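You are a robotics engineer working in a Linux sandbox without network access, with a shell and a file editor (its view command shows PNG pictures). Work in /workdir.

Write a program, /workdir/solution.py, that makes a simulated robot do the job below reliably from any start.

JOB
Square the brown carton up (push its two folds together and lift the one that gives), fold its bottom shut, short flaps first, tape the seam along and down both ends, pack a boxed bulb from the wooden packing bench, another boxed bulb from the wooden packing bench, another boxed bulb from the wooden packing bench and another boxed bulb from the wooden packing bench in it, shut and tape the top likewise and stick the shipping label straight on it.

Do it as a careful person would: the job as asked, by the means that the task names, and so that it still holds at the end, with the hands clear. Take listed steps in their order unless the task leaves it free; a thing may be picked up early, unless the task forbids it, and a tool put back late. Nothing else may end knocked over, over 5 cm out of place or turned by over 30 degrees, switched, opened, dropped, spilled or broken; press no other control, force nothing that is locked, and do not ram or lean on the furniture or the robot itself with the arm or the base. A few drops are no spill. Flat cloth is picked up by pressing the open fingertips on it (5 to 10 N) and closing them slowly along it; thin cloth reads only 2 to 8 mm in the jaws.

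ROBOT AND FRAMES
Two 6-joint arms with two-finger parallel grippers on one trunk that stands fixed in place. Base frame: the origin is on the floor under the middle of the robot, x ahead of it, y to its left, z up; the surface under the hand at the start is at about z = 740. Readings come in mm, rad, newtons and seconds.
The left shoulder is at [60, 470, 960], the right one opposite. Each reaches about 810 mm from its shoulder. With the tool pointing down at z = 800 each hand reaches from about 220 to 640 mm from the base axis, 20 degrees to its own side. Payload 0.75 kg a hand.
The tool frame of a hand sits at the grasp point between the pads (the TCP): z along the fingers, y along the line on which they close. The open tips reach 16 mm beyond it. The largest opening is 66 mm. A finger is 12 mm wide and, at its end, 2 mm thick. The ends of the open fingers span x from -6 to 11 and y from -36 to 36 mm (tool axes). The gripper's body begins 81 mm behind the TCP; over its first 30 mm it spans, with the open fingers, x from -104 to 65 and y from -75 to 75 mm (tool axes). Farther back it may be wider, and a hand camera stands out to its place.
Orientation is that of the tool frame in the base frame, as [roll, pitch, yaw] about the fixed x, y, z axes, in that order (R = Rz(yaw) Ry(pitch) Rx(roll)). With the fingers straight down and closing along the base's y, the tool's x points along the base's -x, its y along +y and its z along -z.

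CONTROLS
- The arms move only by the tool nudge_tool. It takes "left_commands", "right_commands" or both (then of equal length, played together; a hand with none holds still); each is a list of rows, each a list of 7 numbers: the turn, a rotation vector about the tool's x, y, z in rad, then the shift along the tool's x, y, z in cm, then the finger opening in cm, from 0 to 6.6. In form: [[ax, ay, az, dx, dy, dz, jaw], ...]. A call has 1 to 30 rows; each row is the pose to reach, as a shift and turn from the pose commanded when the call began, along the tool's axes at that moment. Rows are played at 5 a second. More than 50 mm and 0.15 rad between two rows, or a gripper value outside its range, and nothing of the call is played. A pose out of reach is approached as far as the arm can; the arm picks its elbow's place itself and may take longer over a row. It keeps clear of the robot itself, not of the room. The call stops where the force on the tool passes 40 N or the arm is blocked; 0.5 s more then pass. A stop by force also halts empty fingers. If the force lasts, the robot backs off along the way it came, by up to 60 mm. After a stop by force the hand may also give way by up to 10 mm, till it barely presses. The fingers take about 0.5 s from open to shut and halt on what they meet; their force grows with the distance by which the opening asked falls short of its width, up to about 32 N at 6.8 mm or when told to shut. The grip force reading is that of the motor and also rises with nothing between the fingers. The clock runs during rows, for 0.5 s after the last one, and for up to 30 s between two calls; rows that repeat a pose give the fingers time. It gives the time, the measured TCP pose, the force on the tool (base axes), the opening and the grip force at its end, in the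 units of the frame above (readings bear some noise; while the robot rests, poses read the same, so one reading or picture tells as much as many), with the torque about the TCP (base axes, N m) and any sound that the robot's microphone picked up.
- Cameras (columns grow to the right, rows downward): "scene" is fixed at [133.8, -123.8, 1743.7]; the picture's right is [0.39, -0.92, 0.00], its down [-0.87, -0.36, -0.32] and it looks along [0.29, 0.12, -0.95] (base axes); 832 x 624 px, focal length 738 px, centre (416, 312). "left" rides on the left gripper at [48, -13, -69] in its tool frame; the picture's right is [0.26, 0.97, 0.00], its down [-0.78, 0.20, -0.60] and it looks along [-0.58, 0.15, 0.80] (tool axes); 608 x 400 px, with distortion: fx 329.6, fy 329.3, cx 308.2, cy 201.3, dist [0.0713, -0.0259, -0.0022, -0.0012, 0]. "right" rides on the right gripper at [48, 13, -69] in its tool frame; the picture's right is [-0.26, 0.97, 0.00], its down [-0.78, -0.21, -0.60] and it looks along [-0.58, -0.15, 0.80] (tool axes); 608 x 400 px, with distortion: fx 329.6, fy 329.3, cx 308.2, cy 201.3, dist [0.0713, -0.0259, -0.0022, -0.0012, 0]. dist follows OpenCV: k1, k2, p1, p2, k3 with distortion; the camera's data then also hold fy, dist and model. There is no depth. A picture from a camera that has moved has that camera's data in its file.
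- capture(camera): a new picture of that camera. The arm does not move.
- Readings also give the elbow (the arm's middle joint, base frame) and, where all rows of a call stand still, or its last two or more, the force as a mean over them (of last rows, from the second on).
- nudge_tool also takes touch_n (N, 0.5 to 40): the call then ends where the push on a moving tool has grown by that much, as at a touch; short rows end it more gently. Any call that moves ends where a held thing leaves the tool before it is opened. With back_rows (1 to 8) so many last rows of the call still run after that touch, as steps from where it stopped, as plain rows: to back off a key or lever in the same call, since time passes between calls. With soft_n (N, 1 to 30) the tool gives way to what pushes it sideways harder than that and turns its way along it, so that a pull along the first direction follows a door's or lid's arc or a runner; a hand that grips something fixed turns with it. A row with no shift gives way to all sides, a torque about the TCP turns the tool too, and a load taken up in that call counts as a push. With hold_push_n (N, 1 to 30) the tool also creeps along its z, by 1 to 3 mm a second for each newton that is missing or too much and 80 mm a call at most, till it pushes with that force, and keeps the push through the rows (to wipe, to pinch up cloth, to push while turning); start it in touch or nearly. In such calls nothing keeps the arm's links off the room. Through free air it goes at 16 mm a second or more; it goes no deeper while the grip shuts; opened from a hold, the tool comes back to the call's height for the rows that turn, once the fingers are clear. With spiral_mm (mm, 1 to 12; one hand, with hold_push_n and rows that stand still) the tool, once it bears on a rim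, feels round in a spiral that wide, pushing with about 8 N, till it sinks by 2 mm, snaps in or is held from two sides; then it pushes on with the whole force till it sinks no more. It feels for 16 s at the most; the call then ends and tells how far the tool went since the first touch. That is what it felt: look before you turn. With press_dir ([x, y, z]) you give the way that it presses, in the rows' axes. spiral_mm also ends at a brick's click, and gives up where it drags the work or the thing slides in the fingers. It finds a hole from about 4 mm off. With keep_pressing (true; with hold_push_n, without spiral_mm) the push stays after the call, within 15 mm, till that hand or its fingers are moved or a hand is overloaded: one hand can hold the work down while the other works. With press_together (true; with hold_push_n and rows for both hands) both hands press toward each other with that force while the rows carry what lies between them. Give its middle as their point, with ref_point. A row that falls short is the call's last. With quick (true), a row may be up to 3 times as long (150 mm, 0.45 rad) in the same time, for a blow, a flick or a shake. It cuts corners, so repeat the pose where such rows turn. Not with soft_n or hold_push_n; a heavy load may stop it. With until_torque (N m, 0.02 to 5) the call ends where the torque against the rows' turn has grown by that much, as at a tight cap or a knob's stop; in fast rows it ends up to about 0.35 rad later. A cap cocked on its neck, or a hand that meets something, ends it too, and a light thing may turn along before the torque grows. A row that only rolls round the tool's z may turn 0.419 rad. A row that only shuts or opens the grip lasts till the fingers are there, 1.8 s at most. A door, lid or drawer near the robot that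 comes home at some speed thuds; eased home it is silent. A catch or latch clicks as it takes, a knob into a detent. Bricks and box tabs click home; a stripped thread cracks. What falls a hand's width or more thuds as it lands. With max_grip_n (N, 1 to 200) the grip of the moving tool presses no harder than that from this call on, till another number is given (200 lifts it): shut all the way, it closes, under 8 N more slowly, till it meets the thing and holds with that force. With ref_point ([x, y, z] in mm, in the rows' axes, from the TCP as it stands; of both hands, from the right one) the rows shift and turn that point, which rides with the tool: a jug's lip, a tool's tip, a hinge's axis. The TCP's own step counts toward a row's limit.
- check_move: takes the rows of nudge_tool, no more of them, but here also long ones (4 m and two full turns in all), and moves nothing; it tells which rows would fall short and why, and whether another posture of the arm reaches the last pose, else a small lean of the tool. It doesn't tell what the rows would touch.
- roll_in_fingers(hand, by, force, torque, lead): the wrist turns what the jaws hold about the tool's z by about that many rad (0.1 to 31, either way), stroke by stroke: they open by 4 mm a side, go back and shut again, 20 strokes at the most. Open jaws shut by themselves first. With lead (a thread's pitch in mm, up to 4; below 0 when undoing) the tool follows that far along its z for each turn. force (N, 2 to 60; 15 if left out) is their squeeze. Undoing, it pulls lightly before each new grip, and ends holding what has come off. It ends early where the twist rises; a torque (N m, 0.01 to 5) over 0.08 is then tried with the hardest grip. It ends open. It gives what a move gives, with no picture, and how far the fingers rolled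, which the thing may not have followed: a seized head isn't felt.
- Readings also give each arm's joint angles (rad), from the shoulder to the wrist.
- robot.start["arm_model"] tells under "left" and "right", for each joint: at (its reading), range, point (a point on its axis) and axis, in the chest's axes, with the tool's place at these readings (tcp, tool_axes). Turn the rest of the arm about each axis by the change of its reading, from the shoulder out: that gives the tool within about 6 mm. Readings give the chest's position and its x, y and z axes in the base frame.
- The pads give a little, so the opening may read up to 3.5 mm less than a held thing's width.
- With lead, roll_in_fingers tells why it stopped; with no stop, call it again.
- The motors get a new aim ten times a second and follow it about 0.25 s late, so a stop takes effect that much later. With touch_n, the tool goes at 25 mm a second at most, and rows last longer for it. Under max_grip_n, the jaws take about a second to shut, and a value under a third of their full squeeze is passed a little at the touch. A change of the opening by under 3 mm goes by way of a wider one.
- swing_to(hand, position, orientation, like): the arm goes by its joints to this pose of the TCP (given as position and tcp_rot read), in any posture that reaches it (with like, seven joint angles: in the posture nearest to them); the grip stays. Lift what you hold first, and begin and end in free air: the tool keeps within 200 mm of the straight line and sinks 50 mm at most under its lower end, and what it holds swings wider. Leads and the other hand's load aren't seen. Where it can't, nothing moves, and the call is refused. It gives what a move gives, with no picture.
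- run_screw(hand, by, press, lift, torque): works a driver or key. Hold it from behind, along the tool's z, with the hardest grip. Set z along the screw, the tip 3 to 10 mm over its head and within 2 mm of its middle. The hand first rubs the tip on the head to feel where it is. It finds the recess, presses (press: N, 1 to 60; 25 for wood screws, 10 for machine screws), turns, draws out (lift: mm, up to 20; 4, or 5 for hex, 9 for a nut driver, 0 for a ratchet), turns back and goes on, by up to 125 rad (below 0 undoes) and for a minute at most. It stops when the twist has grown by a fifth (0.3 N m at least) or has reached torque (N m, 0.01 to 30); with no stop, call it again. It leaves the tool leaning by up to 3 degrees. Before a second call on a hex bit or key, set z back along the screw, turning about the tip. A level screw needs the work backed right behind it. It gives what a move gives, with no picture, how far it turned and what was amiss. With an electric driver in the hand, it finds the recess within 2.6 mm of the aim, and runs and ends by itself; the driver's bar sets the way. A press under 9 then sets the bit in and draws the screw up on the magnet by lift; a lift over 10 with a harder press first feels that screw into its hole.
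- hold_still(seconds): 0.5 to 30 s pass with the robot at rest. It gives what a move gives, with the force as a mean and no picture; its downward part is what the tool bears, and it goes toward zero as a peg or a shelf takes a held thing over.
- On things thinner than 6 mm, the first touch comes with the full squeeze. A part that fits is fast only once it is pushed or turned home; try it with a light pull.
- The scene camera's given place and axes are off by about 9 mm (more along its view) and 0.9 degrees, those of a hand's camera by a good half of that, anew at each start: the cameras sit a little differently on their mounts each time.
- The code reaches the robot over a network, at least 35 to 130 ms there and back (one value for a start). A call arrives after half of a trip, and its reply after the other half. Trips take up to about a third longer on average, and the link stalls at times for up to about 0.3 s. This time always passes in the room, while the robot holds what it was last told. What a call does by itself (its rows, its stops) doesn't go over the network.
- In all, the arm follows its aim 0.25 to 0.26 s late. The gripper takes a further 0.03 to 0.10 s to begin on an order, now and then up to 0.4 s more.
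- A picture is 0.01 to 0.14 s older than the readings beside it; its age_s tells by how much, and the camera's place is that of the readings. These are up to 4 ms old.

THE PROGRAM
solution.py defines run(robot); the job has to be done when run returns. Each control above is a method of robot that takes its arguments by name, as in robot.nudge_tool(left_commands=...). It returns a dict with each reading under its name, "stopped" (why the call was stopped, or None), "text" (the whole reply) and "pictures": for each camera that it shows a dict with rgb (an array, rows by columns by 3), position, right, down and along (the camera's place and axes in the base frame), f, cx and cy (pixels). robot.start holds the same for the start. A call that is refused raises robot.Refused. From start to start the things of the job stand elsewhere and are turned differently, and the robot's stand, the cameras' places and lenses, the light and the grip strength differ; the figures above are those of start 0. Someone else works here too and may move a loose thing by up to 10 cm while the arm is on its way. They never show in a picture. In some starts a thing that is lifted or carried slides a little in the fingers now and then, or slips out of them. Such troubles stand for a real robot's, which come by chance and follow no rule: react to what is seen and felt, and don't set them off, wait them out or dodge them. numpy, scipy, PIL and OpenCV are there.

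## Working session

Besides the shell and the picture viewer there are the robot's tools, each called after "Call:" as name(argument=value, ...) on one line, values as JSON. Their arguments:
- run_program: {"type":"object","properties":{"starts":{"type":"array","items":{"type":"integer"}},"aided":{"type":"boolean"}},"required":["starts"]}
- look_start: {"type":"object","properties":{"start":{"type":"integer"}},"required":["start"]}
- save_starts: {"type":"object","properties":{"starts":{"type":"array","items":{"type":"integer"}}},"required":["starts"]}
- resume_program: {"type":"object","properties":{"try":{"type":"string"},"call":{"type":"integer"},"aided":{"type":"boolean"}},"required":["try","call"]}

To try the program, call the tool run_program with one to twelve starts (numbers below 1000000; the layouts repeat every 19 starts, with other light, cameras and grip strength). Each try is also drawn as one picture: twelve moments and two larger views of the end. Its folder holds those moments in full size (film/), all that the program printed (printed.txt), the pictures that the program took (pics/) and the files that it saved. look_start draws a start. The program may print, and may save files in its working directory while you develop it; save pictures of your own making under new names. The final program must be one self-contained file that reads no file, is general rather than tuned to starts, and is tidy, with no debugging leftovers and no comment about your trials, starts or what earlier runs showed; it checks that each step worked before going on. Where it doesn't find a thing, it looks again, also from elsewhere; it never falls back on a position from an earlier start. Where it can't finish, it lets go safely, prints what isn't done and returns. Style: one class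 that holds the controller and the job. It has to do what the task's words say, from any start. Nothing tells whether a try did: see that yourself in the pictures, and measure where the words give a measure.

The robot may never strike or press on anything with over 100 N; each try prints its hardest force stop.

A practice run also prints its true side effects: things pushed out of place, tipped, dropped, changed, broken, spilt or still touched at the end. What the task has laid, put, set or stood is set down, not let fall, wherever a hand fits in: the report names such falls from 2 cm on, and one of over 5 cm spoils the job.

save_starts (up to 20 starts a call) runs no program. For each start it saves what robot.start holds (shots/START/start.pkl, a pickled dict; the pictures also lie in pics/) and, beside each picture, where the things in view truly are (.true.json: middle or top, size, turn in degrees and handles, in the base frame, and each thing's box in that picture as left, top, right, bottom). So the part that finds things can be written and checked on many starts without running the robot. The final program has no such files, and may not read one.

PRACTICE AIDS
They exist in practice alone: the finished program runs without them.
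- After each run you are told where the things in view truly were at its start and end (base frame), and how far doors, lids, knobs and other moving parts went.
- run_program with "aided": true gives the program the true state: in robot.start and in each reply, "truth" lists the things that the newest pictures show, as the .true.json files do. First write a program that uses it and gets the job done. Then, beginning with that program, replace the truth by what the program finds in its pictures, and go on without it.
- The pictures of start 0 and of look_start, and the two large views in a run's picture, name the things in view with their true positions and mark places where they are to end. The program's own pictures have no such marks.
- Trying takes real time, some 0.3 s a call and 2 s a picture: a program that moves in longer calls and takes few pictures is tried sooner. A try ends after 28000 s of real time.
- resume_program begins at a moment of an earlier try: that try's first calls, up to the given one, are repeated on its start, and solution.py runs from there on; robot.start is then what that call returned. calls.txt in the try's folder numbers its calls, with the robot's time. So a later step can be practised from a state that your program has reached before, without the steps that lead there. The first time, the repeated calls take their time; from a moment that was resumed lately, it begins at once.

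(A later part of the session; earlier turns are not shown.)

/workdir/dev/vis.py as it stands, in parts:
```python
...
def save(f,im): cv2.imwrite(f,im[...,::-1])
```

View /workdir/runs/104_start116/film.png

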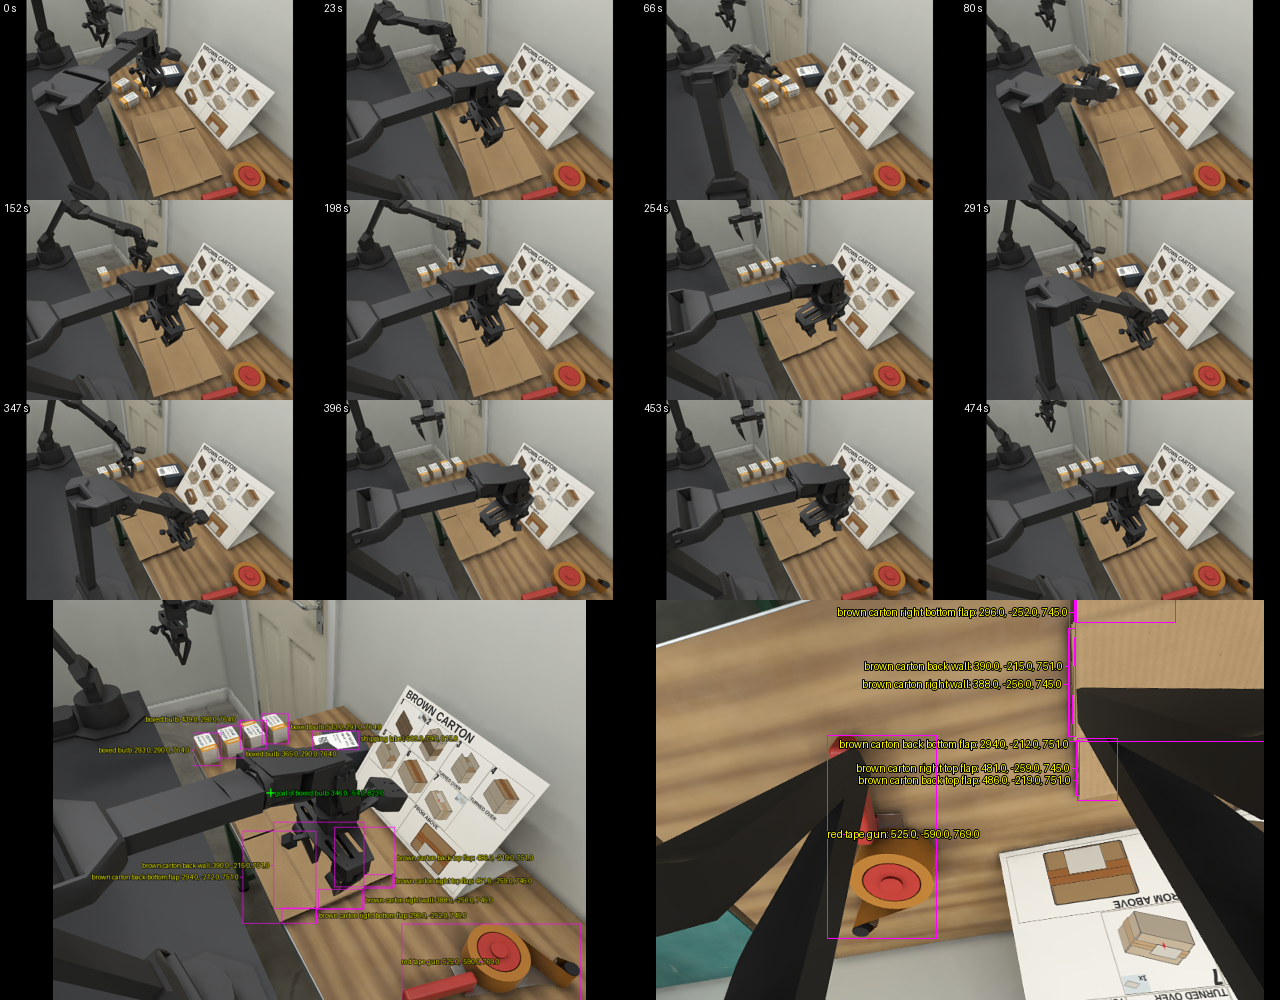

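```bash
cd /workdir/src; cat c_see.py
```

```text
    # ------------------------------------------------------------------ seeing

    def picture_from(self, camera, data):
        focus, centre = np.float32([data["f"], data.get("fy", data["f"])]), np.float32([data["cx"], data["cy"]]) - 0.5
        lens = np.array([[focus[0], 0, centre[0]], [0, focus[1], centre[1]], [0, 0, 1]])
        rgb, whole = (cv2.undistort(np.asarray(image, np.uint8), lens, np.array(data.get("dist", np.zeros(5)), float))
                      for image in (data["rgb"], np.ones(np.shape(data["rgb"])[:2])))
        picture = SimpleNamespace(camera=camera, rgb=rgb, focus=focus, centre=centre, given=given_pose(data))
        if camera in HANDS:
            angles = solve(camera, picture.given @ inverse(self.on_tool[camera]))
            picture.angles = self.read_angles(camera) if angles is None else angles
        picture.pose = self.camera_pose(picture, self.error[camera])
        if camera == "scene":
            for part in self.arm_parts():
                cv2.fillConvexPoly(whole, cv2.convexHull(np.int32(pixels(picture, place(inverse(picture.pose), part)))), 0)
        picture.free = (cv2.erode(whole, np.ones((9, 9)), borderValue=0) > 0) & ~self.fingers.get(camera, np.False_)
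        return picture

    def arm_parts(self):
        """Points around each link and hand."""
        cube = 32 * np.array(list(product((-1, 1), repeat=3)))
        for hand in HANDS:
            T, joints, _ = forward(hand, self.read_angles(hand) + self.error[hand][:6])
            yield from (np.r_[a + cube, b + cube] for a, b in zip(joints[1:], joints[2:]))
            yield place(T, hand_outline(OPEN))

    def capture(self, camera):
        return self.picture_from(camera, self.robot.capture(camera=camera)["pictures"][camera])

    def look(self, *cameras):
        self.wait(0.5)
        return [develop(self.capture(camera)) for camera in cameras]

    def camera_pose(self, picture, error):
        """Where a picture was taken from, given the errors of the arm's joints and of the mount."""
        mount = pose(error[6:9], from_rotvec(error[9:]))
        if picture.camera not in HANDS:
            return picture.given @ mount
        return forward(picture.camera, picture.angles + error[:6])[0] @ self.on_tool[picture.camera] @ mount

    def search(self, item, pictures, reach, turns, step=4):
        """Try a thing at every shift and turn; return the best places with their scores, best first."""
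        shifts = np.array(list(product(*[np.arange(-far, far + 1, step) for far in reach], [0])))
        moves = np.tile(np.eye(4), (len(shifts), 1, 1))
        moves[:, :3, 3] = shifts
        turned = [item.change + np.radians(angle) * np.eye(len(item.change))[5] for angle in turns]
        scores = np.array([sum(agreement(picture, [outline(item, change)], moves) for picture in pictures)
                           for change in turned])
        peaks = np.argsort(-scores.max(0))[:1000]
        return [(scores[:, k].max(), shifted(pose_of(item, turned[scores[:, k].argmax()]), shifts[k])) for k in peaks]

    def align(self, picture, things, far):
        """Turn the pose of a picture, by up to far, till it shows the things where they are; tell how well."""
        outlines = [outline(item) for item in things]
        for tilt, roll in ((np.arange(-far, far + 0.1, 0.5), np.arange(-far, far + 0.1, 1.5)), (np.arange(-0.8, 0.9, 0.2),) * 2):
            turns = np.tile(np.eye(4), (len(tilt) ** 2 * len(roll), 1, 1))
            turns[:, :3, :3] = Rotation.from_rotvec(list(product(tilt, tilt, roll)), degrees=True).as_matrix()
            scores = agreement(picture, outlines, picture.pose @ turns @ inverse(picture.pose))
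            picture.pose = picture.pose @ inverse(turns[scores.argmax()])
        return scores.max()

    def adjust(self, things, pictures, widths=(8, 6, 4, 3, 2, 2), calibrate=False):
        """Move the things and the pictures' poses till the edges fit, and with calibrate the errors too.

        Each thing is told how many of its points the pictures can show, and what share of them fits.
        """
        states = [item.change for item in things] + [self.error[camera] for camera in CAMERAS]
        spreads = [item.spread for item in things] + [ERROR_SPREAD[camera] * calibrate for camera in CAMERAS]
        spread = np.concatenate(spreads + [POSE_SLACK] * len(pictures))
        starts = np.cumsum([0] + [len(state) for state in states] + [6] * len(pictures))
        columns = [slice(a, b) for a, b in zip(starts, starts[1:])]
        for width in widths:
            shapes = [outline(item)[0] for item in things]
            slopes = [np.array([outline(item, item.change + 1e-4 * step)[0] - quads for step in np.eye(len(item.change))])
                      .reshape(len(item.change), -1, 3) / 1e-4 for item, quads in zip(things, shapes)]
            prior = np.concatenate(states) / np.maximum(np.concatenate(spreads), 1e-9) * (np.concatenate(spreads) > 0)
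            sums = squares(np.eye(len(prior), len(spread)), -prior, np.ones(len(prior)))
            tally = np.zeros((len(things), 2))
            for picture, own in zip(pictures, columns[len(states):]):
                for k, quads in enumerate(shapes):
                    (first, second, share), points, across = in_view(picture, quads, np.vstack(shapes), 8)
                    seen = place(inverse(picture.pose), points)
                    free = read(picture, picture.free, pixels(picture, seen))
                    if not free.any():
                        continue
                    miss, clear = nearest_edges(picture, pixels(picture, seen), across, width)
                    tally[k] += free.sum(), (free & (clear > 0.1) & (np.abs(miss) < 1.6)).sum()
                    pull = np.c_[across * picture.focus, -(across * picture.focus * seen[:, :2]).sum(1) / seen[:, 2]]
                    pull /= seen[:, 2:]
                    motion = slopes[k][:, first] * (1 - share) + slopes[k][:, second] * share
                    row = np.zeros((len(points), len(spread)))
                    row[:, columns[k]] = (motion * (pull @ picture.pose[:3, :3].T)).sum(2).T
                    row[:, own] = -np.c_[pull, np.cross(seen, pull)]
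                    weight = free * np.sqrt(clear / (1 + (miss / max(width / 3, 1)) ** 2)) / EDGE_NOISE
                    sums += squares(row * spread, miss, weight)
                error = self.error[picture.camera]
                gaps = np.array([gap_between(picture.pose, self.camera_pose(picture, error + step))
                                 for step in np.r_[np.zeros((1, 12)), 1e-4 * np.eye(12)]])
                row = np.zeros((6, len(spread)))
                row[:, own] = np.eye(6)
                row[:, columns[len(things) + CAMERAS.index(picture.camera)]] = (gaps[0] - gaps[1:]).T / 1e-4
                weight = 1 / POSE_SLACK / np.sqrt(1 + calibrate * ((gaps[0] / POSE_SLACK) ** 2).sum() / 25)
                sums += squares(row * spread, gaps[0], weight)
            step = np.linalg.solve(sums[:, :-1], sums[:, -1]) * spread
            for state, own in zip(states, columns):
                state += step[own]
            for picture, own in zip(pictures, columns[len(states):]):
                picture.pose = picture.pose @ pose(step[own][:3], from_rotvec(step[own][3:]))
        for item, (count, hits) in zip(things, tally):
            item.count, item.fit = count, hits / max(count, 1)

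    def find_bulbs(self, pictures, count, standing=False):
        """The places on the bench that look most like a boxed bulb that lies, or else stands on end."""
        places = self.search(bulb_thing(pose([430, 150, BENCH + BULB[2]])), pictures, (200, 300), range(0, 180, 8))
        if standing:
            places += self.search(bulb_thing(pose([430, 150, BENCH + BULB[0]], turn(Y, 90))), pictures, (200, 300), range(0, 90, 9))
        bulbs = []
        for score, T in sorted(places, key=lambda scored: -scored[0]):
            ends = place(T, [-30 * X, 0 * X, 30 * X])
            if len(bulbs) < count + 6 and all(clearance(ends, [(bulb.guess, BULB)]) > 16 for bulb in bulbs):
                bulbs.append(bulb_thing(T))
                self.adjust(bulbs[-1:], [copy(picture) for picture in pictures], (5, 4, 3, 2, 2))
                bulbs[-1].merit = bulbs[-1].fit ** 2 * score
        return sorted(bulbs, key=lambda bulb: -bulb.merit)[:count]

    def best_place(self, shape, middle, pictures, reach, turns, witnesses=()):
        """The place of a thing in these pictures. Of close rivals, witnesses with doubtful poses pick one."""
        places, rivals = self.search(thing(shape, pose(middle)), pictures, reach, turns), []
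        for score, T in places:
            if len(rivals) < 8 and score >= 0.6 * places[0][0] and all(apart(T, other.guess)[0] > 25 for other in rivals):
                rivals.append(thing(shape, T))
                rivals[-1].merit = score + sum(self.align(copy(picture), rivals[-1:], 6) for picture in witnesses)
        return max(rivals, key=lambda rival: rival.merit)

    def calibrate(self, scene, close):
        """Fit the arms' and the cameras' errors to the survey's pictures; return the things in them."""
        for hand in HANDS:
            brightest = np.max([picture.rgb.max(2) for picture in close if picture.camera == hand], axis=0)
            self.fingers[hand] = cv2.dilate((brightest < 110).astype(np.uint8), np.ones((9, 9))) > 0
        for picture in scene + close:
            picture.free &= ~self.fingers.get(picture.camera, np.False_)
            develop(picture)
        things = [self.best_place(blank_shape, (410, -230, BENCH), scene, (120, 200), np.arange(-36, 37, 1.5), close),
                  self.best_place(label_shape, (620, 150, BENCH + FEEDER), scene, (140, 200), range(-45, 46, 5), close),
                  *self.find_bulbs(scene, 4)]
        self.adjust(things, scene, (4, 3, 2))
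        for picture in close:
            self.align(picture, things, 7.5)
        self.adjust(things, scene + close, (6, 6, 6, 6, 5, 4, 3, 3), calibrate=True)
        for picture in scene + close:
            picture.pose = self.camera_pose(picture, self.error[picture.camera])
            self.align(picture, things, 1.5)
        things[2:] = [self.best_place(bench_shape, (265, 400, BENCH), scene + close, (80, 140), np.arange(-2, 2.1, 0.5)),
                      *self.find_bulbs(scene[:1] + close[::2], 4)]
        self.adjust(things, scene + close, (6, 5, 4, 4, 3, 3, 3, 3, 2, 2, 2, 2), calibrate=True)
        return things

    def survey(self):
        """Calibrate the arms and the cameras on the things on the bench, and note where those lie."""
        for hand in HANDS:
            self.synchronise(hand)
        self.park()
        scene, close = [self.capture("scene")], []
        for hand in HANDS:
            for index, q in enumerate(SURVEY):
                self.swing({hand: forward(hand, q)[0]}, OPEN)
                self.wait(0.5)
                close.append(self.capture(hand))
                if index == 4 or (hand, index) == ("right", 2):
                    scene.append(self.capture("scene"))
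            self.park(hand)
        things = self.calibrate(scene, close)
        for hand in HANDS:
            self.synchronise(hand)
        if things[0].fit < 0.75 or things[1].fit < 0.6:
            self.error, self.fingers = {c: np.zeros(12) for c in CAMERAS}, {}
            raise RuntimeError("the pictures do not agree")
        self.blank, self.label, corner, *bulbs = map(pose_of, things)
        self.near_edge, self.left_end = corner[:2, 3]
        self.bulbs = dict(enumerate(sorted(bulbs, key=lambda T: -T[1, 3])))

    def scan(self, item, pictures, index, values):
        """Set one of a thing's further measures to the value that suits the pictures best."""
        changes = np.tile(item.change, (len(values), 1))
        changes[:, 6 + index] = values - item.more[index]
        scores = [sum(agreement(picture, [outline(item, change)], np.eye(4)[None])[0] for picture in pictures)
                  for change in changes]
        item.change = changes[np.argmax(scores - 0.08 * np.abs(changes[:, 6 + index]))]

    def likeliest(self, item, pictures):
        """A thing's place near where it is expected, or farther off if it shows much better there."""
        near = self.search(item, pictures, (20, 20), range(-6, 7, 2))[0]
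        far = self.search(item, pictures, (120, 120), range(-39, 40, 3))[0]
        return far[1] if far[0] > max(1.2 * near[0] + 6, 28) else near[1]

    def locate(self, item, pictures):
        """Fit a thing to pictures from some way off."""
        item.guess = self.likeliest(item, pictures)
        for index in np.flatnonzero(item.spread[6:] > 10):
            self.scan(item, pictures, index, np.arange(max(item.more[index] - 60, -45), 91, 3))
        self.adjust([item], pictures, (5, 4, 3, 3, 2, 2))
        return item

    def confirm(self, item, hand, turns=range(-6, 7, 2)):
        """Just before a hand takes hold, fit a thing once more from close by; return its pose."""
        picture, = self.look(hand)
        fitted = [thing(item.shape, self.search(item, [picture], (far, far), turns, 1.5)[0][1], item.spread) for far in (6, 15, 27)]
        for each in fitted:
            self.adjust([each], [picture], (5, 4, 3, 3, 2))
        best = max(fitted, key=lambda each: each.fit - apart(item.guess, each.guess)[0] / 400)
        if best.fit < 0.66 or colour_share(picture, best) < 0.72 or apart(item.guess, best.guess)[0] > 20:
            raise RuntimeError("it is not where it was")
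        return pose_of(best)

    def unmoved(self):
        """Make sure that the carton has not been moved while the hands were on their way."""
        item = self.carton_thing()
        if apart(self.likeliest(item, self.look("scene")), item.guess)[0] > 14:
            raise RuntimeError("the carton is not where it was")

    def watch(self, target, hands=HANDS, attempt=0):
        """Draw the hands back to either side, their cameras on the target; elsewhere for later attempts."""
        eyes = {h: np.r_[target[:2] + [-50 - 25 * attempt, (370 - 45 * attempt) * SIDE[h]], 1100 + 20 * attempt] for h in hands}
        self.swing({h: viewpoint(h, np.clip(eye, [200, -620, 0], [430, 620, 2000]), target) for h, eye in eyes.items()}, OPEN)
        return self.look(*hands, "scene")

    def find(self, items, hands=HANDS):
        """Look for a thing that is in one of several states, the likeliest first; later on, far and wide."""
        for attempt in range(3):
            pictures = self.watch(items[0].guess[:3, 3], hands, attempt)
            guesses = [self.search(item, pictures, (180, 240), range(-88, 89, 4), 6)[0][1] if attempt == 1 else item.guess
                       for item in items]
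            fitted = [self.locate(thing(item.shape, T, item.spread, item.more), pictures) for item, T in zip(items, guesses)]
            best = max(fitted, key=lambda item: item.fit + 0.03 * (item is fitted[0]))
            if best.fit > 0.6:
                self.pictures = pictures
                return best
        raise RuntimeError("it is not to be seen")

    def carton_thing(self):
        """The carton as it should be now. Only a standing carton's upper flaps are in doubt."""
        if self.folds is None:
            return thing(blank_shape, self.blank)
        standing = self.carton[2, 2] > 0.5
        flaps = [25 * (standing and angle < 90) for angle in self.folds[2:]]
        return thing(carton_shape, self.carton, (*FLAT, 4 * (self.folds[1] < 90 and min(self.folds[2:]) < 90), 0, *flaps), self.folds)

    def find_carton(self, *earlier):
        """Find the carton as it should be now, or else in one of its earlier states."""
        found = self.find([self.carton_thing(), *earlier], ["right"] if self.has_label else HANDS)
        if found.shape is blank_shape:
            self.blank, self.folds = pose_of(found), None
        else:
            self.carton, self.folds = pose_of(found), found.more + found.change[6:]
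            self.folds[2:] = 90 if min(self.folds[2:4]) > 72 else np.minimum(self.folds[2:], 89)

    def look_for_bulbs(self):
        """Find anew all the bulbs that are not packed yet."""
        pictures = self.watch(np.array([400, 150, BENCH]), ["left"]) + self.watch(np.array([400, 280, BENCH]), ["left"], 2)[:1]
        found = self.find_bulbs(pictures, len(self.bulbs), standing=True)
        for index in sorted(self.bulbs, key=lambda k: min(apart(self.bulbs[k], bulb.guess)[0] for bulb in found)):
            nearest = np.argmin([apart(self.bulbs[index], bulb.guess)[0] for bulb in found])
            self.bulbs[index] = pose_of(found.pop(nearest))

    def reddest_place(self, pictures):
        """Where the pictures show red over the right half of the bench, else its middle."""
        grid = np.array(list(product(range(170, 800, 8), np.arange(self.left_end - 1200, 0, 8), [BENCH + 40])))
        red = [point for picture in pictures
               for point in grid[read(picture, picture.layers[RED], pixels(picture, place(inverse(picture.pose), grid))) > 0]]
        return np.median(red, axis=0) if len(red) > 5 else np.array([400, -530, BENCH])

    def find_gun(self):
        """Find the tape gun, however it has come to rest. Later looks go by its red parts and allow for a tilt."""
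        rests = ((29, np.eye(3)), (150, turn(X, 90) @ turn(Z, 158)), (29, turn(X, 180)), (12, turn(X, 90) @ turn(Z, -129)))
        offsets = ((-130, 30, 1100), (-140, -30, 1200), (-60, -150, 1160), (-220, -90, 1150), (-100, 40, 1180))
        pictures = []
        for attempt, offset in enumerate(offsets):
            target = self.reddest_place(pictures) + 50 * X
            eye = np.clip(target * [1, 1, 0] + offset, [255, -660, 0], [420, -300, 2000])
            self.swing({"right": viewpoint("right", eye, target)}, OPEN)
            pictures = pictures[-1:] + self.look("right")
            spread = np.add(FLAT, (0, 0, 20, 0.3, 0.3, 0)) if attempt > 2 else FLAT
            guns = [gun_thing(pose([*target[:2], BENCH + height], R), spread) for height, R in rests]
            for gun in guns:
                score, gun.guess = self.search(gun, pictures, (320, 290), range(0, 360, 4), 5)[0]
                self.adjust([gun], [copy(picture) for picture in pictures])
                gun.merit = score * gun.fit * colour_share(pictures[-1], gun)
            gun = max(guns, key=lambda gun: gun.merit)
            if gun.fit > min(0.65, 0.85 - 0.08 * attempt) and gun.count > 60 and colour_share(pictures[-1], gun) > 0.7:
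                return pose_of(gun)
        raise RuntimeError("the tape gun is not to be seen")

    def measure_gun(self):
        """How the left camera sees the gun sit in the right hand's fingers, and how well that fits."""
        picture, = self.look("left")
        hangs, slides, below = np.arange(20, 121), np.arange(-76, 31, 2), -10 - place(self.held, 9 * Z)[2]
        scores = np.array([agreement(picture, [outline(thing(gun_shape, T))], np.array([pose(-by * T[:3, 0]) for by in slides]))
                           for T in (self.tool("right") @ inverse(gun_grasp(hang, 0, below)) for hang in hangs)])
        row, column = np.unravel_index(scores.argmax(), scores.shape)
        gun = thing(held_gun_shape, self.tool("right"), (4, 4, 4, 0, 0, 0, 20, 4, 1.5), (hangs[row], -2, below))
        gun.change[7] = slides[column] + 2
        self.adjust([gun], [picture], (8, 6, 5, 4, 3, 3, 2, 2))
        return gun_grasp(*gun.more + gun.change[6:]), gun.fit

    def sight_seam(self):
        """Where the left camera, which looks along the seam, is in the carton's frame."""
        picture, = self.look("left")
        self.align(picture, [thing(seam_shape, self.carton)], 3)
        return inverse(self.carton) @ picture.pose

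    def see_roller(self, eye):
        """The roller's x and z in the carton's frame as seen from there, and whether it shows clearly."""
        picture, = self.look("left")
        expected = place(inverse(self.carton) @ self.tool("right") @ inverse(self.held), 0 * X)
        grid = expected + np.stack(np.meshgrid(np.arange(-72, 73), 0, np.arange(-45, 46)), -1)[0]
        red, _, blue = read(picture, picture.tone, pixels(picture, place(inverse(eye), grid))).T + 1
        paleness = cv2.morphologyEx(np.minimum(blue / red, 0.55), cv2.MORPH_OPEN, np.ones((15, 1)))
        tape = np.pad(np.zeros((30, 48), np.float32), ((8, 0), (8, 8)), constant_values=1)
        _, match, _, (x, z) = cv2.minMaxLoc(cv2.matchTemplate(paleness, tape, cv2.TM_CCOEFF_NORMED))
        return expected[0] + x - 40.5, expected[2] + z - 26, match > 0.6

    def gun_has_slid(self):
        """Whether the right camera misses the red handle's end behind the fingers."""
        red, green, _ = self.look("right")[0].tone[330:385, 230:380].T + 1
        return np.percentile(green / red, 15) > 0.68

    def tape_shows(self):
        """Whether the newest pictures show tape, redder than card or gleaming, along the seam and down both ends."""
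        end = HALF[1] + CARD
        quads = outline(self.carton_thing())[0]
        for y, z in ((-end, TOP - 30), (-90, TOP + 1), (0, TOP + 1), (90, TOP + 1), (end, TOP - 30)):
            points = place(self.carton, [[x, y, z] for x in (-8, 8, -50, 50)])
            taped = []
            for picture in self.pictures:
                at = pixels(picture, place(inverse(picture.pose), points))
                if (read(picture, picture.free, at) & unhidden(points, picture.pose[:3, 3], quads)).all():
                    red, green, _ = read(picture, picture.tone, at).T + 1
                    taped.append(min((green / red)[:2]) < 0.955 * min((green / red)[2:]) or max(red[:2]) > 1.09 * max(red[2:]))
            if taped and not any(taped):
                return False
        return True
```

```bash
cd /workdir/src; sed -n 175,215p d_job.py; cat g_main.py; ls /workdir/runs/104_start116/pics | tr '\n' ' '; echo; cat b_ctrl.py
```

```text
        self.together(folds(lying, 14), speed=25)
        for gap in range(8, -3, -2):
            self.together(folds(lying, gap), speed=25)
            if balked() > 5:
                break
        self.together(folds(lying, gap, 4), folds(blank, gap, 4), speed=60, spin=0.15)
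        spare = -2 * gap - balked()
        self.together(folds(blank, gap + 9, up=2), folds(blank, gap + 9, up=-2.5), speed=20)
        bench = self.miss("left")[2] - 2.5
        self.together(folds(blank, gap + 9, up=bench + 1.3), speed=20)
        self.doubts = [thing(blank_shape, blank)]
        self.carton, self.folds = blank @ pose([0, 80, HALF[0] + 2], turn(Y, -90)), np.array([4.0, 0, 0, 0, 0, 0])
        self.follow([across(*stage) for stage in ((2.5, 0), (2.5, 6), (9, 8), (11, 24), (17, 14), (28, 8))], speed=20)
        if balked() > 6:
            self.follow([across(angle, 6) for angle in (20, 10, 3)], speed=40)
            raise RuntimeError("the blank does not open")
        self.follow([across(angle, 9) for angle in range(40, 91, 10)], speed=45)
        self.follow([{"left": self.on_fold("left", blank, up=bench), "right": raised(92, [0, 4, -10])}])
        self.move("left", self.on_fold("left", blank, 30, up=10), self.on_fold("left", blank, 100, up=130), speed=90)
        self.move("right", *[raised(angle, [0, 3, np.interp(angle, [90, 130], [-10, -6])])
                             for angle in range(100, 131, 10)], speed=50)
        self.wait(3)
        self.move("right", *[raised(angle, [0, 0, -2]) for angle in range(120, 69, -10)], speed=60)
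        self.move("right", shifted(self.aimed("right"), [0, -60, 50]))

    # ------------------------------------------------------------------ moving the carton

    def on_end_wall(self, hand, carton, hold, pitch, gap, force):
        """The goal of a hand whose open fingertips press on its end wall of the carton."""
        spot, lean, camera = hold
        out = SIDE[hand] * Y
        R = aim(-out * cos(pitch) - lean * sin(pitch), camera * lean)
        point = spot + out * (HALF[1] + CARD / 2 + 6 * sin(pitch) + gap)
        return goal(carton @ tips_at(point, R), carton[:3, :3] @ -out * force, OPEN)

    def carry(self, path, hold, pitches):
        """Clamp the carton between the hands by its end walls and take it along a path of poses.

        Each hand takes the first of the pitches, a pair for the start and the end, that it can reach with.
        """
        def holding(hand, pair, stop, gap=0, force=0, up=0):

    def put_label_on(self):
        if not self.has_label:
            self.take_label()
        self.stick_label()

    def label_shows(self):
        """Whether the newest pictures show the label lying straight on the carton."""
        label = self.locate(thing(partial(label_shape, BROWN), shifted(self.label_spot(), Z)), self.pictures)
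        return label.fit > 0.6 and np.less(apart(pose_of(label), self.label_spot()), (25, 0.17)).all()

    # ------------------------------------------------------------------ getting clear

    def draw_back(self, hand, height=1050):
        """Take a hand back along its fingers, then up, as far as it reaches."""
        way = [self.aimed(hand)]
        for step in [5 * Z - 15 * way[0][:3, 2]] * 2 + [20 * Z] * 20:
            if way[-1][2, 3] < height and solve(hand, shifted(way[-1], step), 0.05) is not None:
                way.append(shifted(way[-1], step))
        self.move(hand, *way, speed=100)

    def return_bulb(self):
        if self.taken_from is not None and self.opening("left") > 42:
            self.draw_back("left", 1000)
            self.set_down(self.taken_from)

    def return_gun(self):
        if self.load["right"] is not None and 14 < self.opening("right") < 30:
            if np.linalg.norm((self.aimed("right") - self.carton)[:2, 3]) < 300:
                self.park("left")
                self.withdraw_gun()
            self.put_gun_back()

    def let_go(self, hand):
        self.load[hand] = self.taken_from = None
        if hand == "right" or not self.has_label:
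            self.grip(hand, OPEN)
        self.draw_back(hand)

    def retreat(self):
        """Put back what the hands hold and get them clear, as far as that goes."""
        for part in (partial(self.synchronise, "left"), self.return_bulb, partial(self.let_go, "left"),
                     partial(self.synchronise, "right"), self.return_gun, partial(self.let_go, "right"), self.park):
            try:
                part()
            except (RuntimeError, self.robot.Refused) as mishap:
                print("Getting clear:", mishap)

    # ------------------------------------------------------------------ the job

    def bring(self, where):
        """Move the carton to the place for a step, unless it is about there."""
        for attempt in range(2):
            if self.folds is None:
                now, spot, go = self.blank, self.blank_spot(), self.drag_blank
            else:
                now, spot = self.carton, where(self.carton[2, 3] - BENCH) @ pose(R=self.carton_level())
                go = partial(self.shift_carton, spot)
            if np.less(apart(now, spot), (35, 0.2) if self.folds is None else (18, 0.09)).all():
                return
            self.doubts = [self.carton_thing()]
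            go()
            self.see_carton()

    def see_carton(self):
        self.find_carton(*self.doubts)
        self.doubts = []

    def work(self, where, act, done):
        """Do a step on the carton at its place, and see whether it worked."""
        if self.doubts:
            self.see_carton()
            if done():
                return
        if where and not self.has_label:
            self.bring(where)
        self.doubts = [self.carton_thing()]
        act()
        self.see_carton()
        if not done():
            raise RuntimeError("the pictures show that it did not work")

    def turn_upright(self):
        """Take the carton's taped side as its bottom from here on."""
        self.carton, self.folds = self.carton @ pose(R=turn(Y, 180)), np.array([0.0, 90, 0, 0, 0, 0])

    def steps(self):
        """The job as a list of what is to be done and how."""
        def step(what, where, act, done):
            return what, partial(self.work, where, act, done)

        def roll(what, where, above, up):
            return step(what, where, partial(self.roll_carton, HALF[2] + FLAP, above), lambda: self.carton[:3, 2] @ up > 0.7)

        def close(side):
            fold, work = f"fold the {side} shut", self.work_spot
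            return [step(fold, work, partial(self.crease_flap, -1), lambda: self.folds[2] > 18 and min(self.folds[4:]) > 35),
                    step(fold, work, partial(self.crease_flap, 1), lambda: self.folds[3] > 18),
                    step(fold, work, self.press_flaps, lambda: min(self.folds[2:]) > 38),
                    step(f"tape the {side}", None, self.tape, lambda: min(self.folds[2:]) == 90 and self.tape_shows())]

        quarters = (-1, 1), (-1, -1), (1, 1), (1, -1)
        return [("find the things", self.survey),
                *[("move the bulbs out of the way", partial(self.clear_bulb, index)) for index in range(4)],
                step("square the carton up", self.blank_spot, self.square, lambda: self.folds is not None),
                roll("stand the carton on end", None, HALF[2] + FLAP, Z),
                *close("bottom"),
                ("put the tape gun back", self.tidy_gun),
                roll("turn the carton over", self.work_spot, TOP, X),
                roll("turn the carton over", self.work_spot, TOP, -Z),
                ("turn the carton over", self.turn_upright),
                step("open the top", self.work_spot, self.spread_flaps, lambda: max(self.folds[2:4]) < -8),
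                *[step(f"pack bulb {index + 1}", self.work_spot, partial(self.pack_bulb, index, *quarter),
                       lambda index=index: index not in self.bulbs) for index, quarter in enumerate(quarters)],
                *close("top"),
                step("stick the label on", self.station, self.put_label_on, self.label_shows),
                ("put the tape gun back", self.tidy_gun)]

    def attempt(self, what, step):
        """Do a step; after a mishap get clear and try again. Tell whether it is done."""
        for self.again in range(TRIES):
            try:
                step()
                return True
            except (RuntimeError, ValueError, self.robot.Refused) as mishap:
                print(f"Trying to {what}: {mishap}")
                self.retreat()
        return False

    def run(self):
        steps = self.steps()
        for number, (what, step) in enumerate(steps):
            if not self.attempt(what, step):
                print("Not done:", "; ".join(dict.fromkeys(what for what, _ in steps[number:])))
                return
        print("The carton is packed, taped and labelled.")
000_left.json 000_left.png 000_right.json 000_right.png 000_scene.json 000_scene.png 004_scene.json 004_scene.png 007_left.json 007_left.png 011_left.json 011_left.png 015_left.json 015_left.png 019_left.json 019_left.png 022_left.json 022_left.png 023_scene.json 023_scene.png 027_left.json 027_left.png 030_left.json 030_left.png 035_left.json 035_left.png 040_right.json 040_right.png 044_right.json 044_right.png 048_right.json 048_right.png 049_scene.json 049_scene.png 053_right.json 053_right.png 056_right.json 056_right.png 057_scene.json 057_scene.png 061_right.json 061_right.png 064_right.json 064_right.png 069_right.json 069_right.png 077_left.json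 077_left.png 090_left.json 090_left.png 094_left.json 094_left.png 107_left.json 107_left.png 112_left.json 112_left.png 126_left.json 126_left.png 129_left.json 129_left.png 141_left.json 141_left.png 145_scene.json 145_scene.png 154_left.json 154_left.png 155_right.json 155_right.png 156_scene.json 156_scene.png 159_scene.json 159_scene.png 170_left.json 170_left.png 171_right.json 171_right.png 172_scene.json 172_scene.png 175_scene.json 175_scene.png 186_left.json 186_left.png 187_right.json 187_right.png 188_scene.json 188_scene.png 191_scene.json 191_scene.png 202_left.json 202_left.png 203_right.json 203_right.png 204_scene.json 204_scene.png 207_scene.json 207_scene.png 218_left.json 218_left.png 219_right.json 219_right.png 220_scene.json 220_scene.png 223_scene.json 223_scene.png 234_left.json 234_left.png 235_right.json 235_right.png 236_scene.json 236_scene.png 239_scene.json 239_scene.png 249_left.json 249_left.png 250_right.json 250_right.png 251_scene.json 251_scene.png 254_scene.json 254_scene.png 264_left.json 264_left.png 265_right.json 265_right.png 266_scene.json 266_scene.png 269_scene.json 269_scene.png 

class Packer:
    """The controller of both arms and the job."""

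    def __init__(self, robot):
        self.robot = robot
        self.reply = robot.start
        self.error = {c: np.zeros(12) for c in CAMERAS}  # true minus read: six joints, then the mount
        self.on_tool = {}  # where the readings put each hand's camera
        self.fingers = {}  # the pixels that a hand's open fingers cover
        self.slack = {h: np.zeros(6) for h in HANDS}  # the side from which friction holds each joint
        self.load = {h: None for h in HANDS}  # weight and centre of what a hand carries
        self.jaw = {h: OPEN for h in HANDS}
        self.sent, self.target, self.angles = {}, {}, {}
        self.again = 0  # how often the step in hand has gone wrong
        self.folds = None  # the carton's shear and flaps; None while it is a flat blank
        self.doubts = []  # the states that the carton may still be in, if it was not seen since
        self.taken_from = None  # where the left hand took the bulb that it holds
        self.gun_home = None
        self.handle_missed = False  # whether the last try to shift the gun by its handle failed
        self.has_label = False
        self.label_twist = 0  # of the hand against the label, where the arm would not reach otherwise
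        for camera in HANDS:
            self.on_tool[camera] = inverse(self.read_pose(camera)) @ given_pose(robot.start["pictures"][camera])

    # ------------------------------------------------------------------ the arms

    def read_pose(self, hand):
        R = Rotation.from_euler("xyz", self.reply[hand + "_tcp_rot"]).as_matrix()
        return pose(self.reply[hand + "_position"], R)

    def read_angles(self, hand):
        q = solve(hand, self.read_pose(hand))
        return np.delete(self.reply[hand + "_joint angles"], 2) if q is None else q

    def tool(self, hand):
        """Where the tool truly is."""
        return forward(hand, self.read_angles(hand) + self.error[hand][:6])[0]

    def aimed(self, hand):
        return self.target[hand][0]

    def miss(self, hand):
        """How far the tool stands from where it was aimed."""
        return (self.tool(hand) - self.aimed(hand))[:3, 3]

    def opening(self, hand):
        return self.reply[hand + "_opening"]

    def synchronise(self, hand):
        """Command the pose in which the arm stands, so that the commanded pose is known again."""
        q = self.read_angles(hand) + self.error[hand][:6]
        self.angles[hand], self.slack[hand] = q, np.zeros(6)
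        self.target[hand] = goal(forward(hand, q)[0])
        self.sent[hand] = T = self.command(hand, q, np.zeros(6))
        self.reply = self.robot.swing_to(
            hand=hand, position=T[:3, 3].tolist(), like=list(self.reply[hand + "_joint angles"]),
            orientation=Rotation.from_matrix(T[:3, :3]).as_euler("xyz").tolist())

    def command(self, hand, q, wrench):
        """The pose to command so that the soft joints come to q and the tool exerts the wrench."""
        T, points, axes = forward(hand, q)
        if self.load[hand] is not None:
            weight, centre = self.load[hand]
            wrench = wrench + goal(T, weight * Z, point=place(T, centre))[1]
        torque = np.cross(axes, T[:3, 3] - points) @ wrench[:3] / 1000 + axes @ wrench[3:]
        lever = np.zeros(6)
        for mass, joints in ((points[2], 2), (points[4], 4), (place(T, -100 * Z), 6)):
            lever[:joints] += (np.cross(mass - points, -Z) * axes).sum(1)[:joints] / 1000
        self.slack[hand] = np.clip(self.slack[hand] + (q - self.angles[hand]) / 0.004, -1, 1)
        self.angles[hand] = q
        lead = torque / STIFFNESS + FRICTION * self.slack[hand] - SAG * lever
        return forward(hand, q - self.error[hand][:6] + lead)[0]

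    def play(self, steps, **options):
        """Play steps, each a goal for every moving hand, five a second."""
        hands = list(steps[0])
        angles = [{h: solve(h, step[h][0]) for h in hands} for step in steps]
        if any(q is None for step in angles for q in step.values()):
            raise RuntimeError("a pose is out of reach")
        rows, last = [], self.sent
        for step, q in zip(steps, angles):
            poses = {h: self.command(h, q[h], step[h][1]) for h in hands}
            self.target.update(step)
            self.jaw.update({h: step[h][2] for h in hands if step[h][2] is not None})
            count = int(max(max(np.divide(apart(last[h], poses[h]), (48, 0.145))) for h in hands)) + 1
            rows += [{h: (blend(last[h], poses[h], (k + 1) / count), self.jaw[h]) for h in hands}
                     for k in range(count)]
            last = poses
        for first in range(0, len(rows), 30):
            if not self.send(rows[first:first + 30], options):
                for hand in hands:
                    self.synchronise(hand)
                raise RuntimeError("the arm was stopped")

    def send(self, rows, options):
        commands = {}
        for hand in rows[0]:
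            steps = [(inverse(self.sent[hand]) @ row[hand][0], row[hand][1]) for row in rows]
            commands[hand + "_commands"] = [
                np.r_[to_rotvec(D[:3, :3]), D[:3, 3] / 10, jaw / 10].tolist() for D, jaw in steps]
            self.sent[hand] = rows[-1][hand][0]
        self.reply = self.robot.nudge_tool(**commands, **options)
        return not self.reply["stopped"] and "hand out of reach" not in self.reply["text"]

    def follow(self, waypoints, speed=170, spin=0.55, **options):
        """Go in straight lines through waypoints, each a pose or goal for every moving hand."""
        steps, last = [], self.target
        for waypoint in waypoints:
            goals = {h: g if isinstance(g, tuple) else goal(g) for h, g in waypoint.items()}
            seconds = max(max(*np.divide(apart(last[h][0], g[0]), (speed, spin)),
                              np.linalg.norm(g[1][:3] - last[h][1][:3]) / 15) for h, g in goals.items())
            count = max(1, int(np.ceil(seconds * 5)))
            steps += [{h: (blend(last[h][0], T, t), last[h][1] + (wrench - last[h][1]) * t, jaw)
                       for h, (T, wrench, jaw) in goals.items()} for t in np.arange(1, count + 1) / count]
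            last = goals
        return self.play(steps, **options)

    def move(self, hand, *goals, **options):
        return self.follow([{hand: g} for g in goals], **options)

    def together(self, *makers, **options):
        """Move both hands; each maker gives the next goal of a hand."""
        return self.follow([{h: make(h) for h in HANDS} for make in makers], **options)

    def swing(self, poses, jaw=None, pace=1):
        """Take hands to their poses joint by joint, through free air."""
        ends = {h: solve(h, T) for h, T in poses.items()}
        if any(q is None for q in ends.values()):
            raise RuntimeError("a pose is out of reach")
        count = max(2, int(max(np.abs(q - self.angles[h]).max() for h, q in ends.items()) / 0.15))
        return self.follow([{h: goal(forward(h, self.angles[h] + (q - self.angles[h]) * t)[0], jaw=jaw)
                             for h, q in ends.items()} for t in np.arange(1, count + 1) / count],
                           speed=230 * pace, spin=0.7 * pace)

    def press_down(self, hand, on_surface, force):
        """Press on a level surface. The arm's push falls short by as much as the hand sinks, so follow it."""
        up = 0
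        self.move(hand, on_surface(0, 0), speed=45)
        for attempt in range(3):
            self.move(hand, on_surface(up, force), speed=30)
            if self.miss(hand)[2] > -1:
                return
            up += self.miss(hand)[2]

    def feel_down(self, hand, most):
        """Lower a hand in small steps till it stays behind on something; tell how far down that is."""
        start, free = self.aimed(hand), self.miss(hand)[2]
        for down in np.arange(1.5, most, 1.5):
            self.move(hand, shifted(start, -down * Z), speed=25)
            if self.miss(hand)[2] > free + 1.8:
                return down - self.miss(hand)[2]
        raise RuntimeError("nothing is under the fingers")

    def grip(self, hand, jaw, force=200):
        self.play([{hand: (*self.target[hand][:2], jaw)}] * 3, max_grip_n=force)
        return self.opening(hand)

    def wait(self, seconds):
        self.reply = self.robot.hold_still(seconds=seconds)
```

```bash
cd /workdir; python3 - <<'E'
from PIL import Image
import glob
def mont(files,out,cols=3,s=0.62):
    ims=[Image.open(f).convert('RGB') for f in files]
    w,h=int(832*s),int(624*s)
    M=Image.new('RGB',(w*cols,h*((len(ims)+cols-1)//cols)))
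    for k,i in enumerate(ims): M.paste(i.resize((w,h)),(k%cols*w,k//cols*h))
    M.save(out)
p='runs/104_start116/pics/'
fs=[p+f'{n}_scene.png' for n in (145,156,159)]
import os
q='runs/104_start112/pics/'
sc=sorted(glob.glob(q+'*_scene.png'))
print([os.path.basename(f)[:3] for f in sc][:24])
mont(fs+sc[5:14],'/tmp/m.png')
E
grep -n "" runs/104_start116/calls.txt | sed -n 138,162p | cut -c1-150; ls runs/104_start116
```

```text
['000', '004', '023', '049', '057', '129', '133', '167', '178', '181', '200', '203', '212', '215', '228', '231', '244', '247', '259', '262', '283', '286', '296', '300']
138:138 268.1 s nudge_tool
139:139 268.9 s swing_to
140:140 270.5 s nudge_tool
141:141 273.5 s nudge_tool
142:142 275.6 s nudge_tool
143:143 281.2 s nudge_tool
144:144 282.4 s hold_still
145:145 282.4 s capture
146:146 282.6 s capture
147:147 282.8 s capture
148:148 289.9 s nudge_tool
149:149 290.9 s hold_still
150:150 291.0 s capture
151:151 292.3 s swing_to
152:152 293.9 s nudge_tool
153:153 296.9 s nudge_tool
154:154 297.7 s swing_to
155:155 299.2 s nudge_tool
156:156 302.2 s nudge_tool
157:157 304.4 s nudge_tool
158:158 309.8 s nudge_tool
159:159 310.9 s hold_still
160:160 310.9 s capture
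161:161 311.1 s capture
162:162 311.3 s capture
calls.txt
film
film.png
pics
printed.txt
solution.py
```

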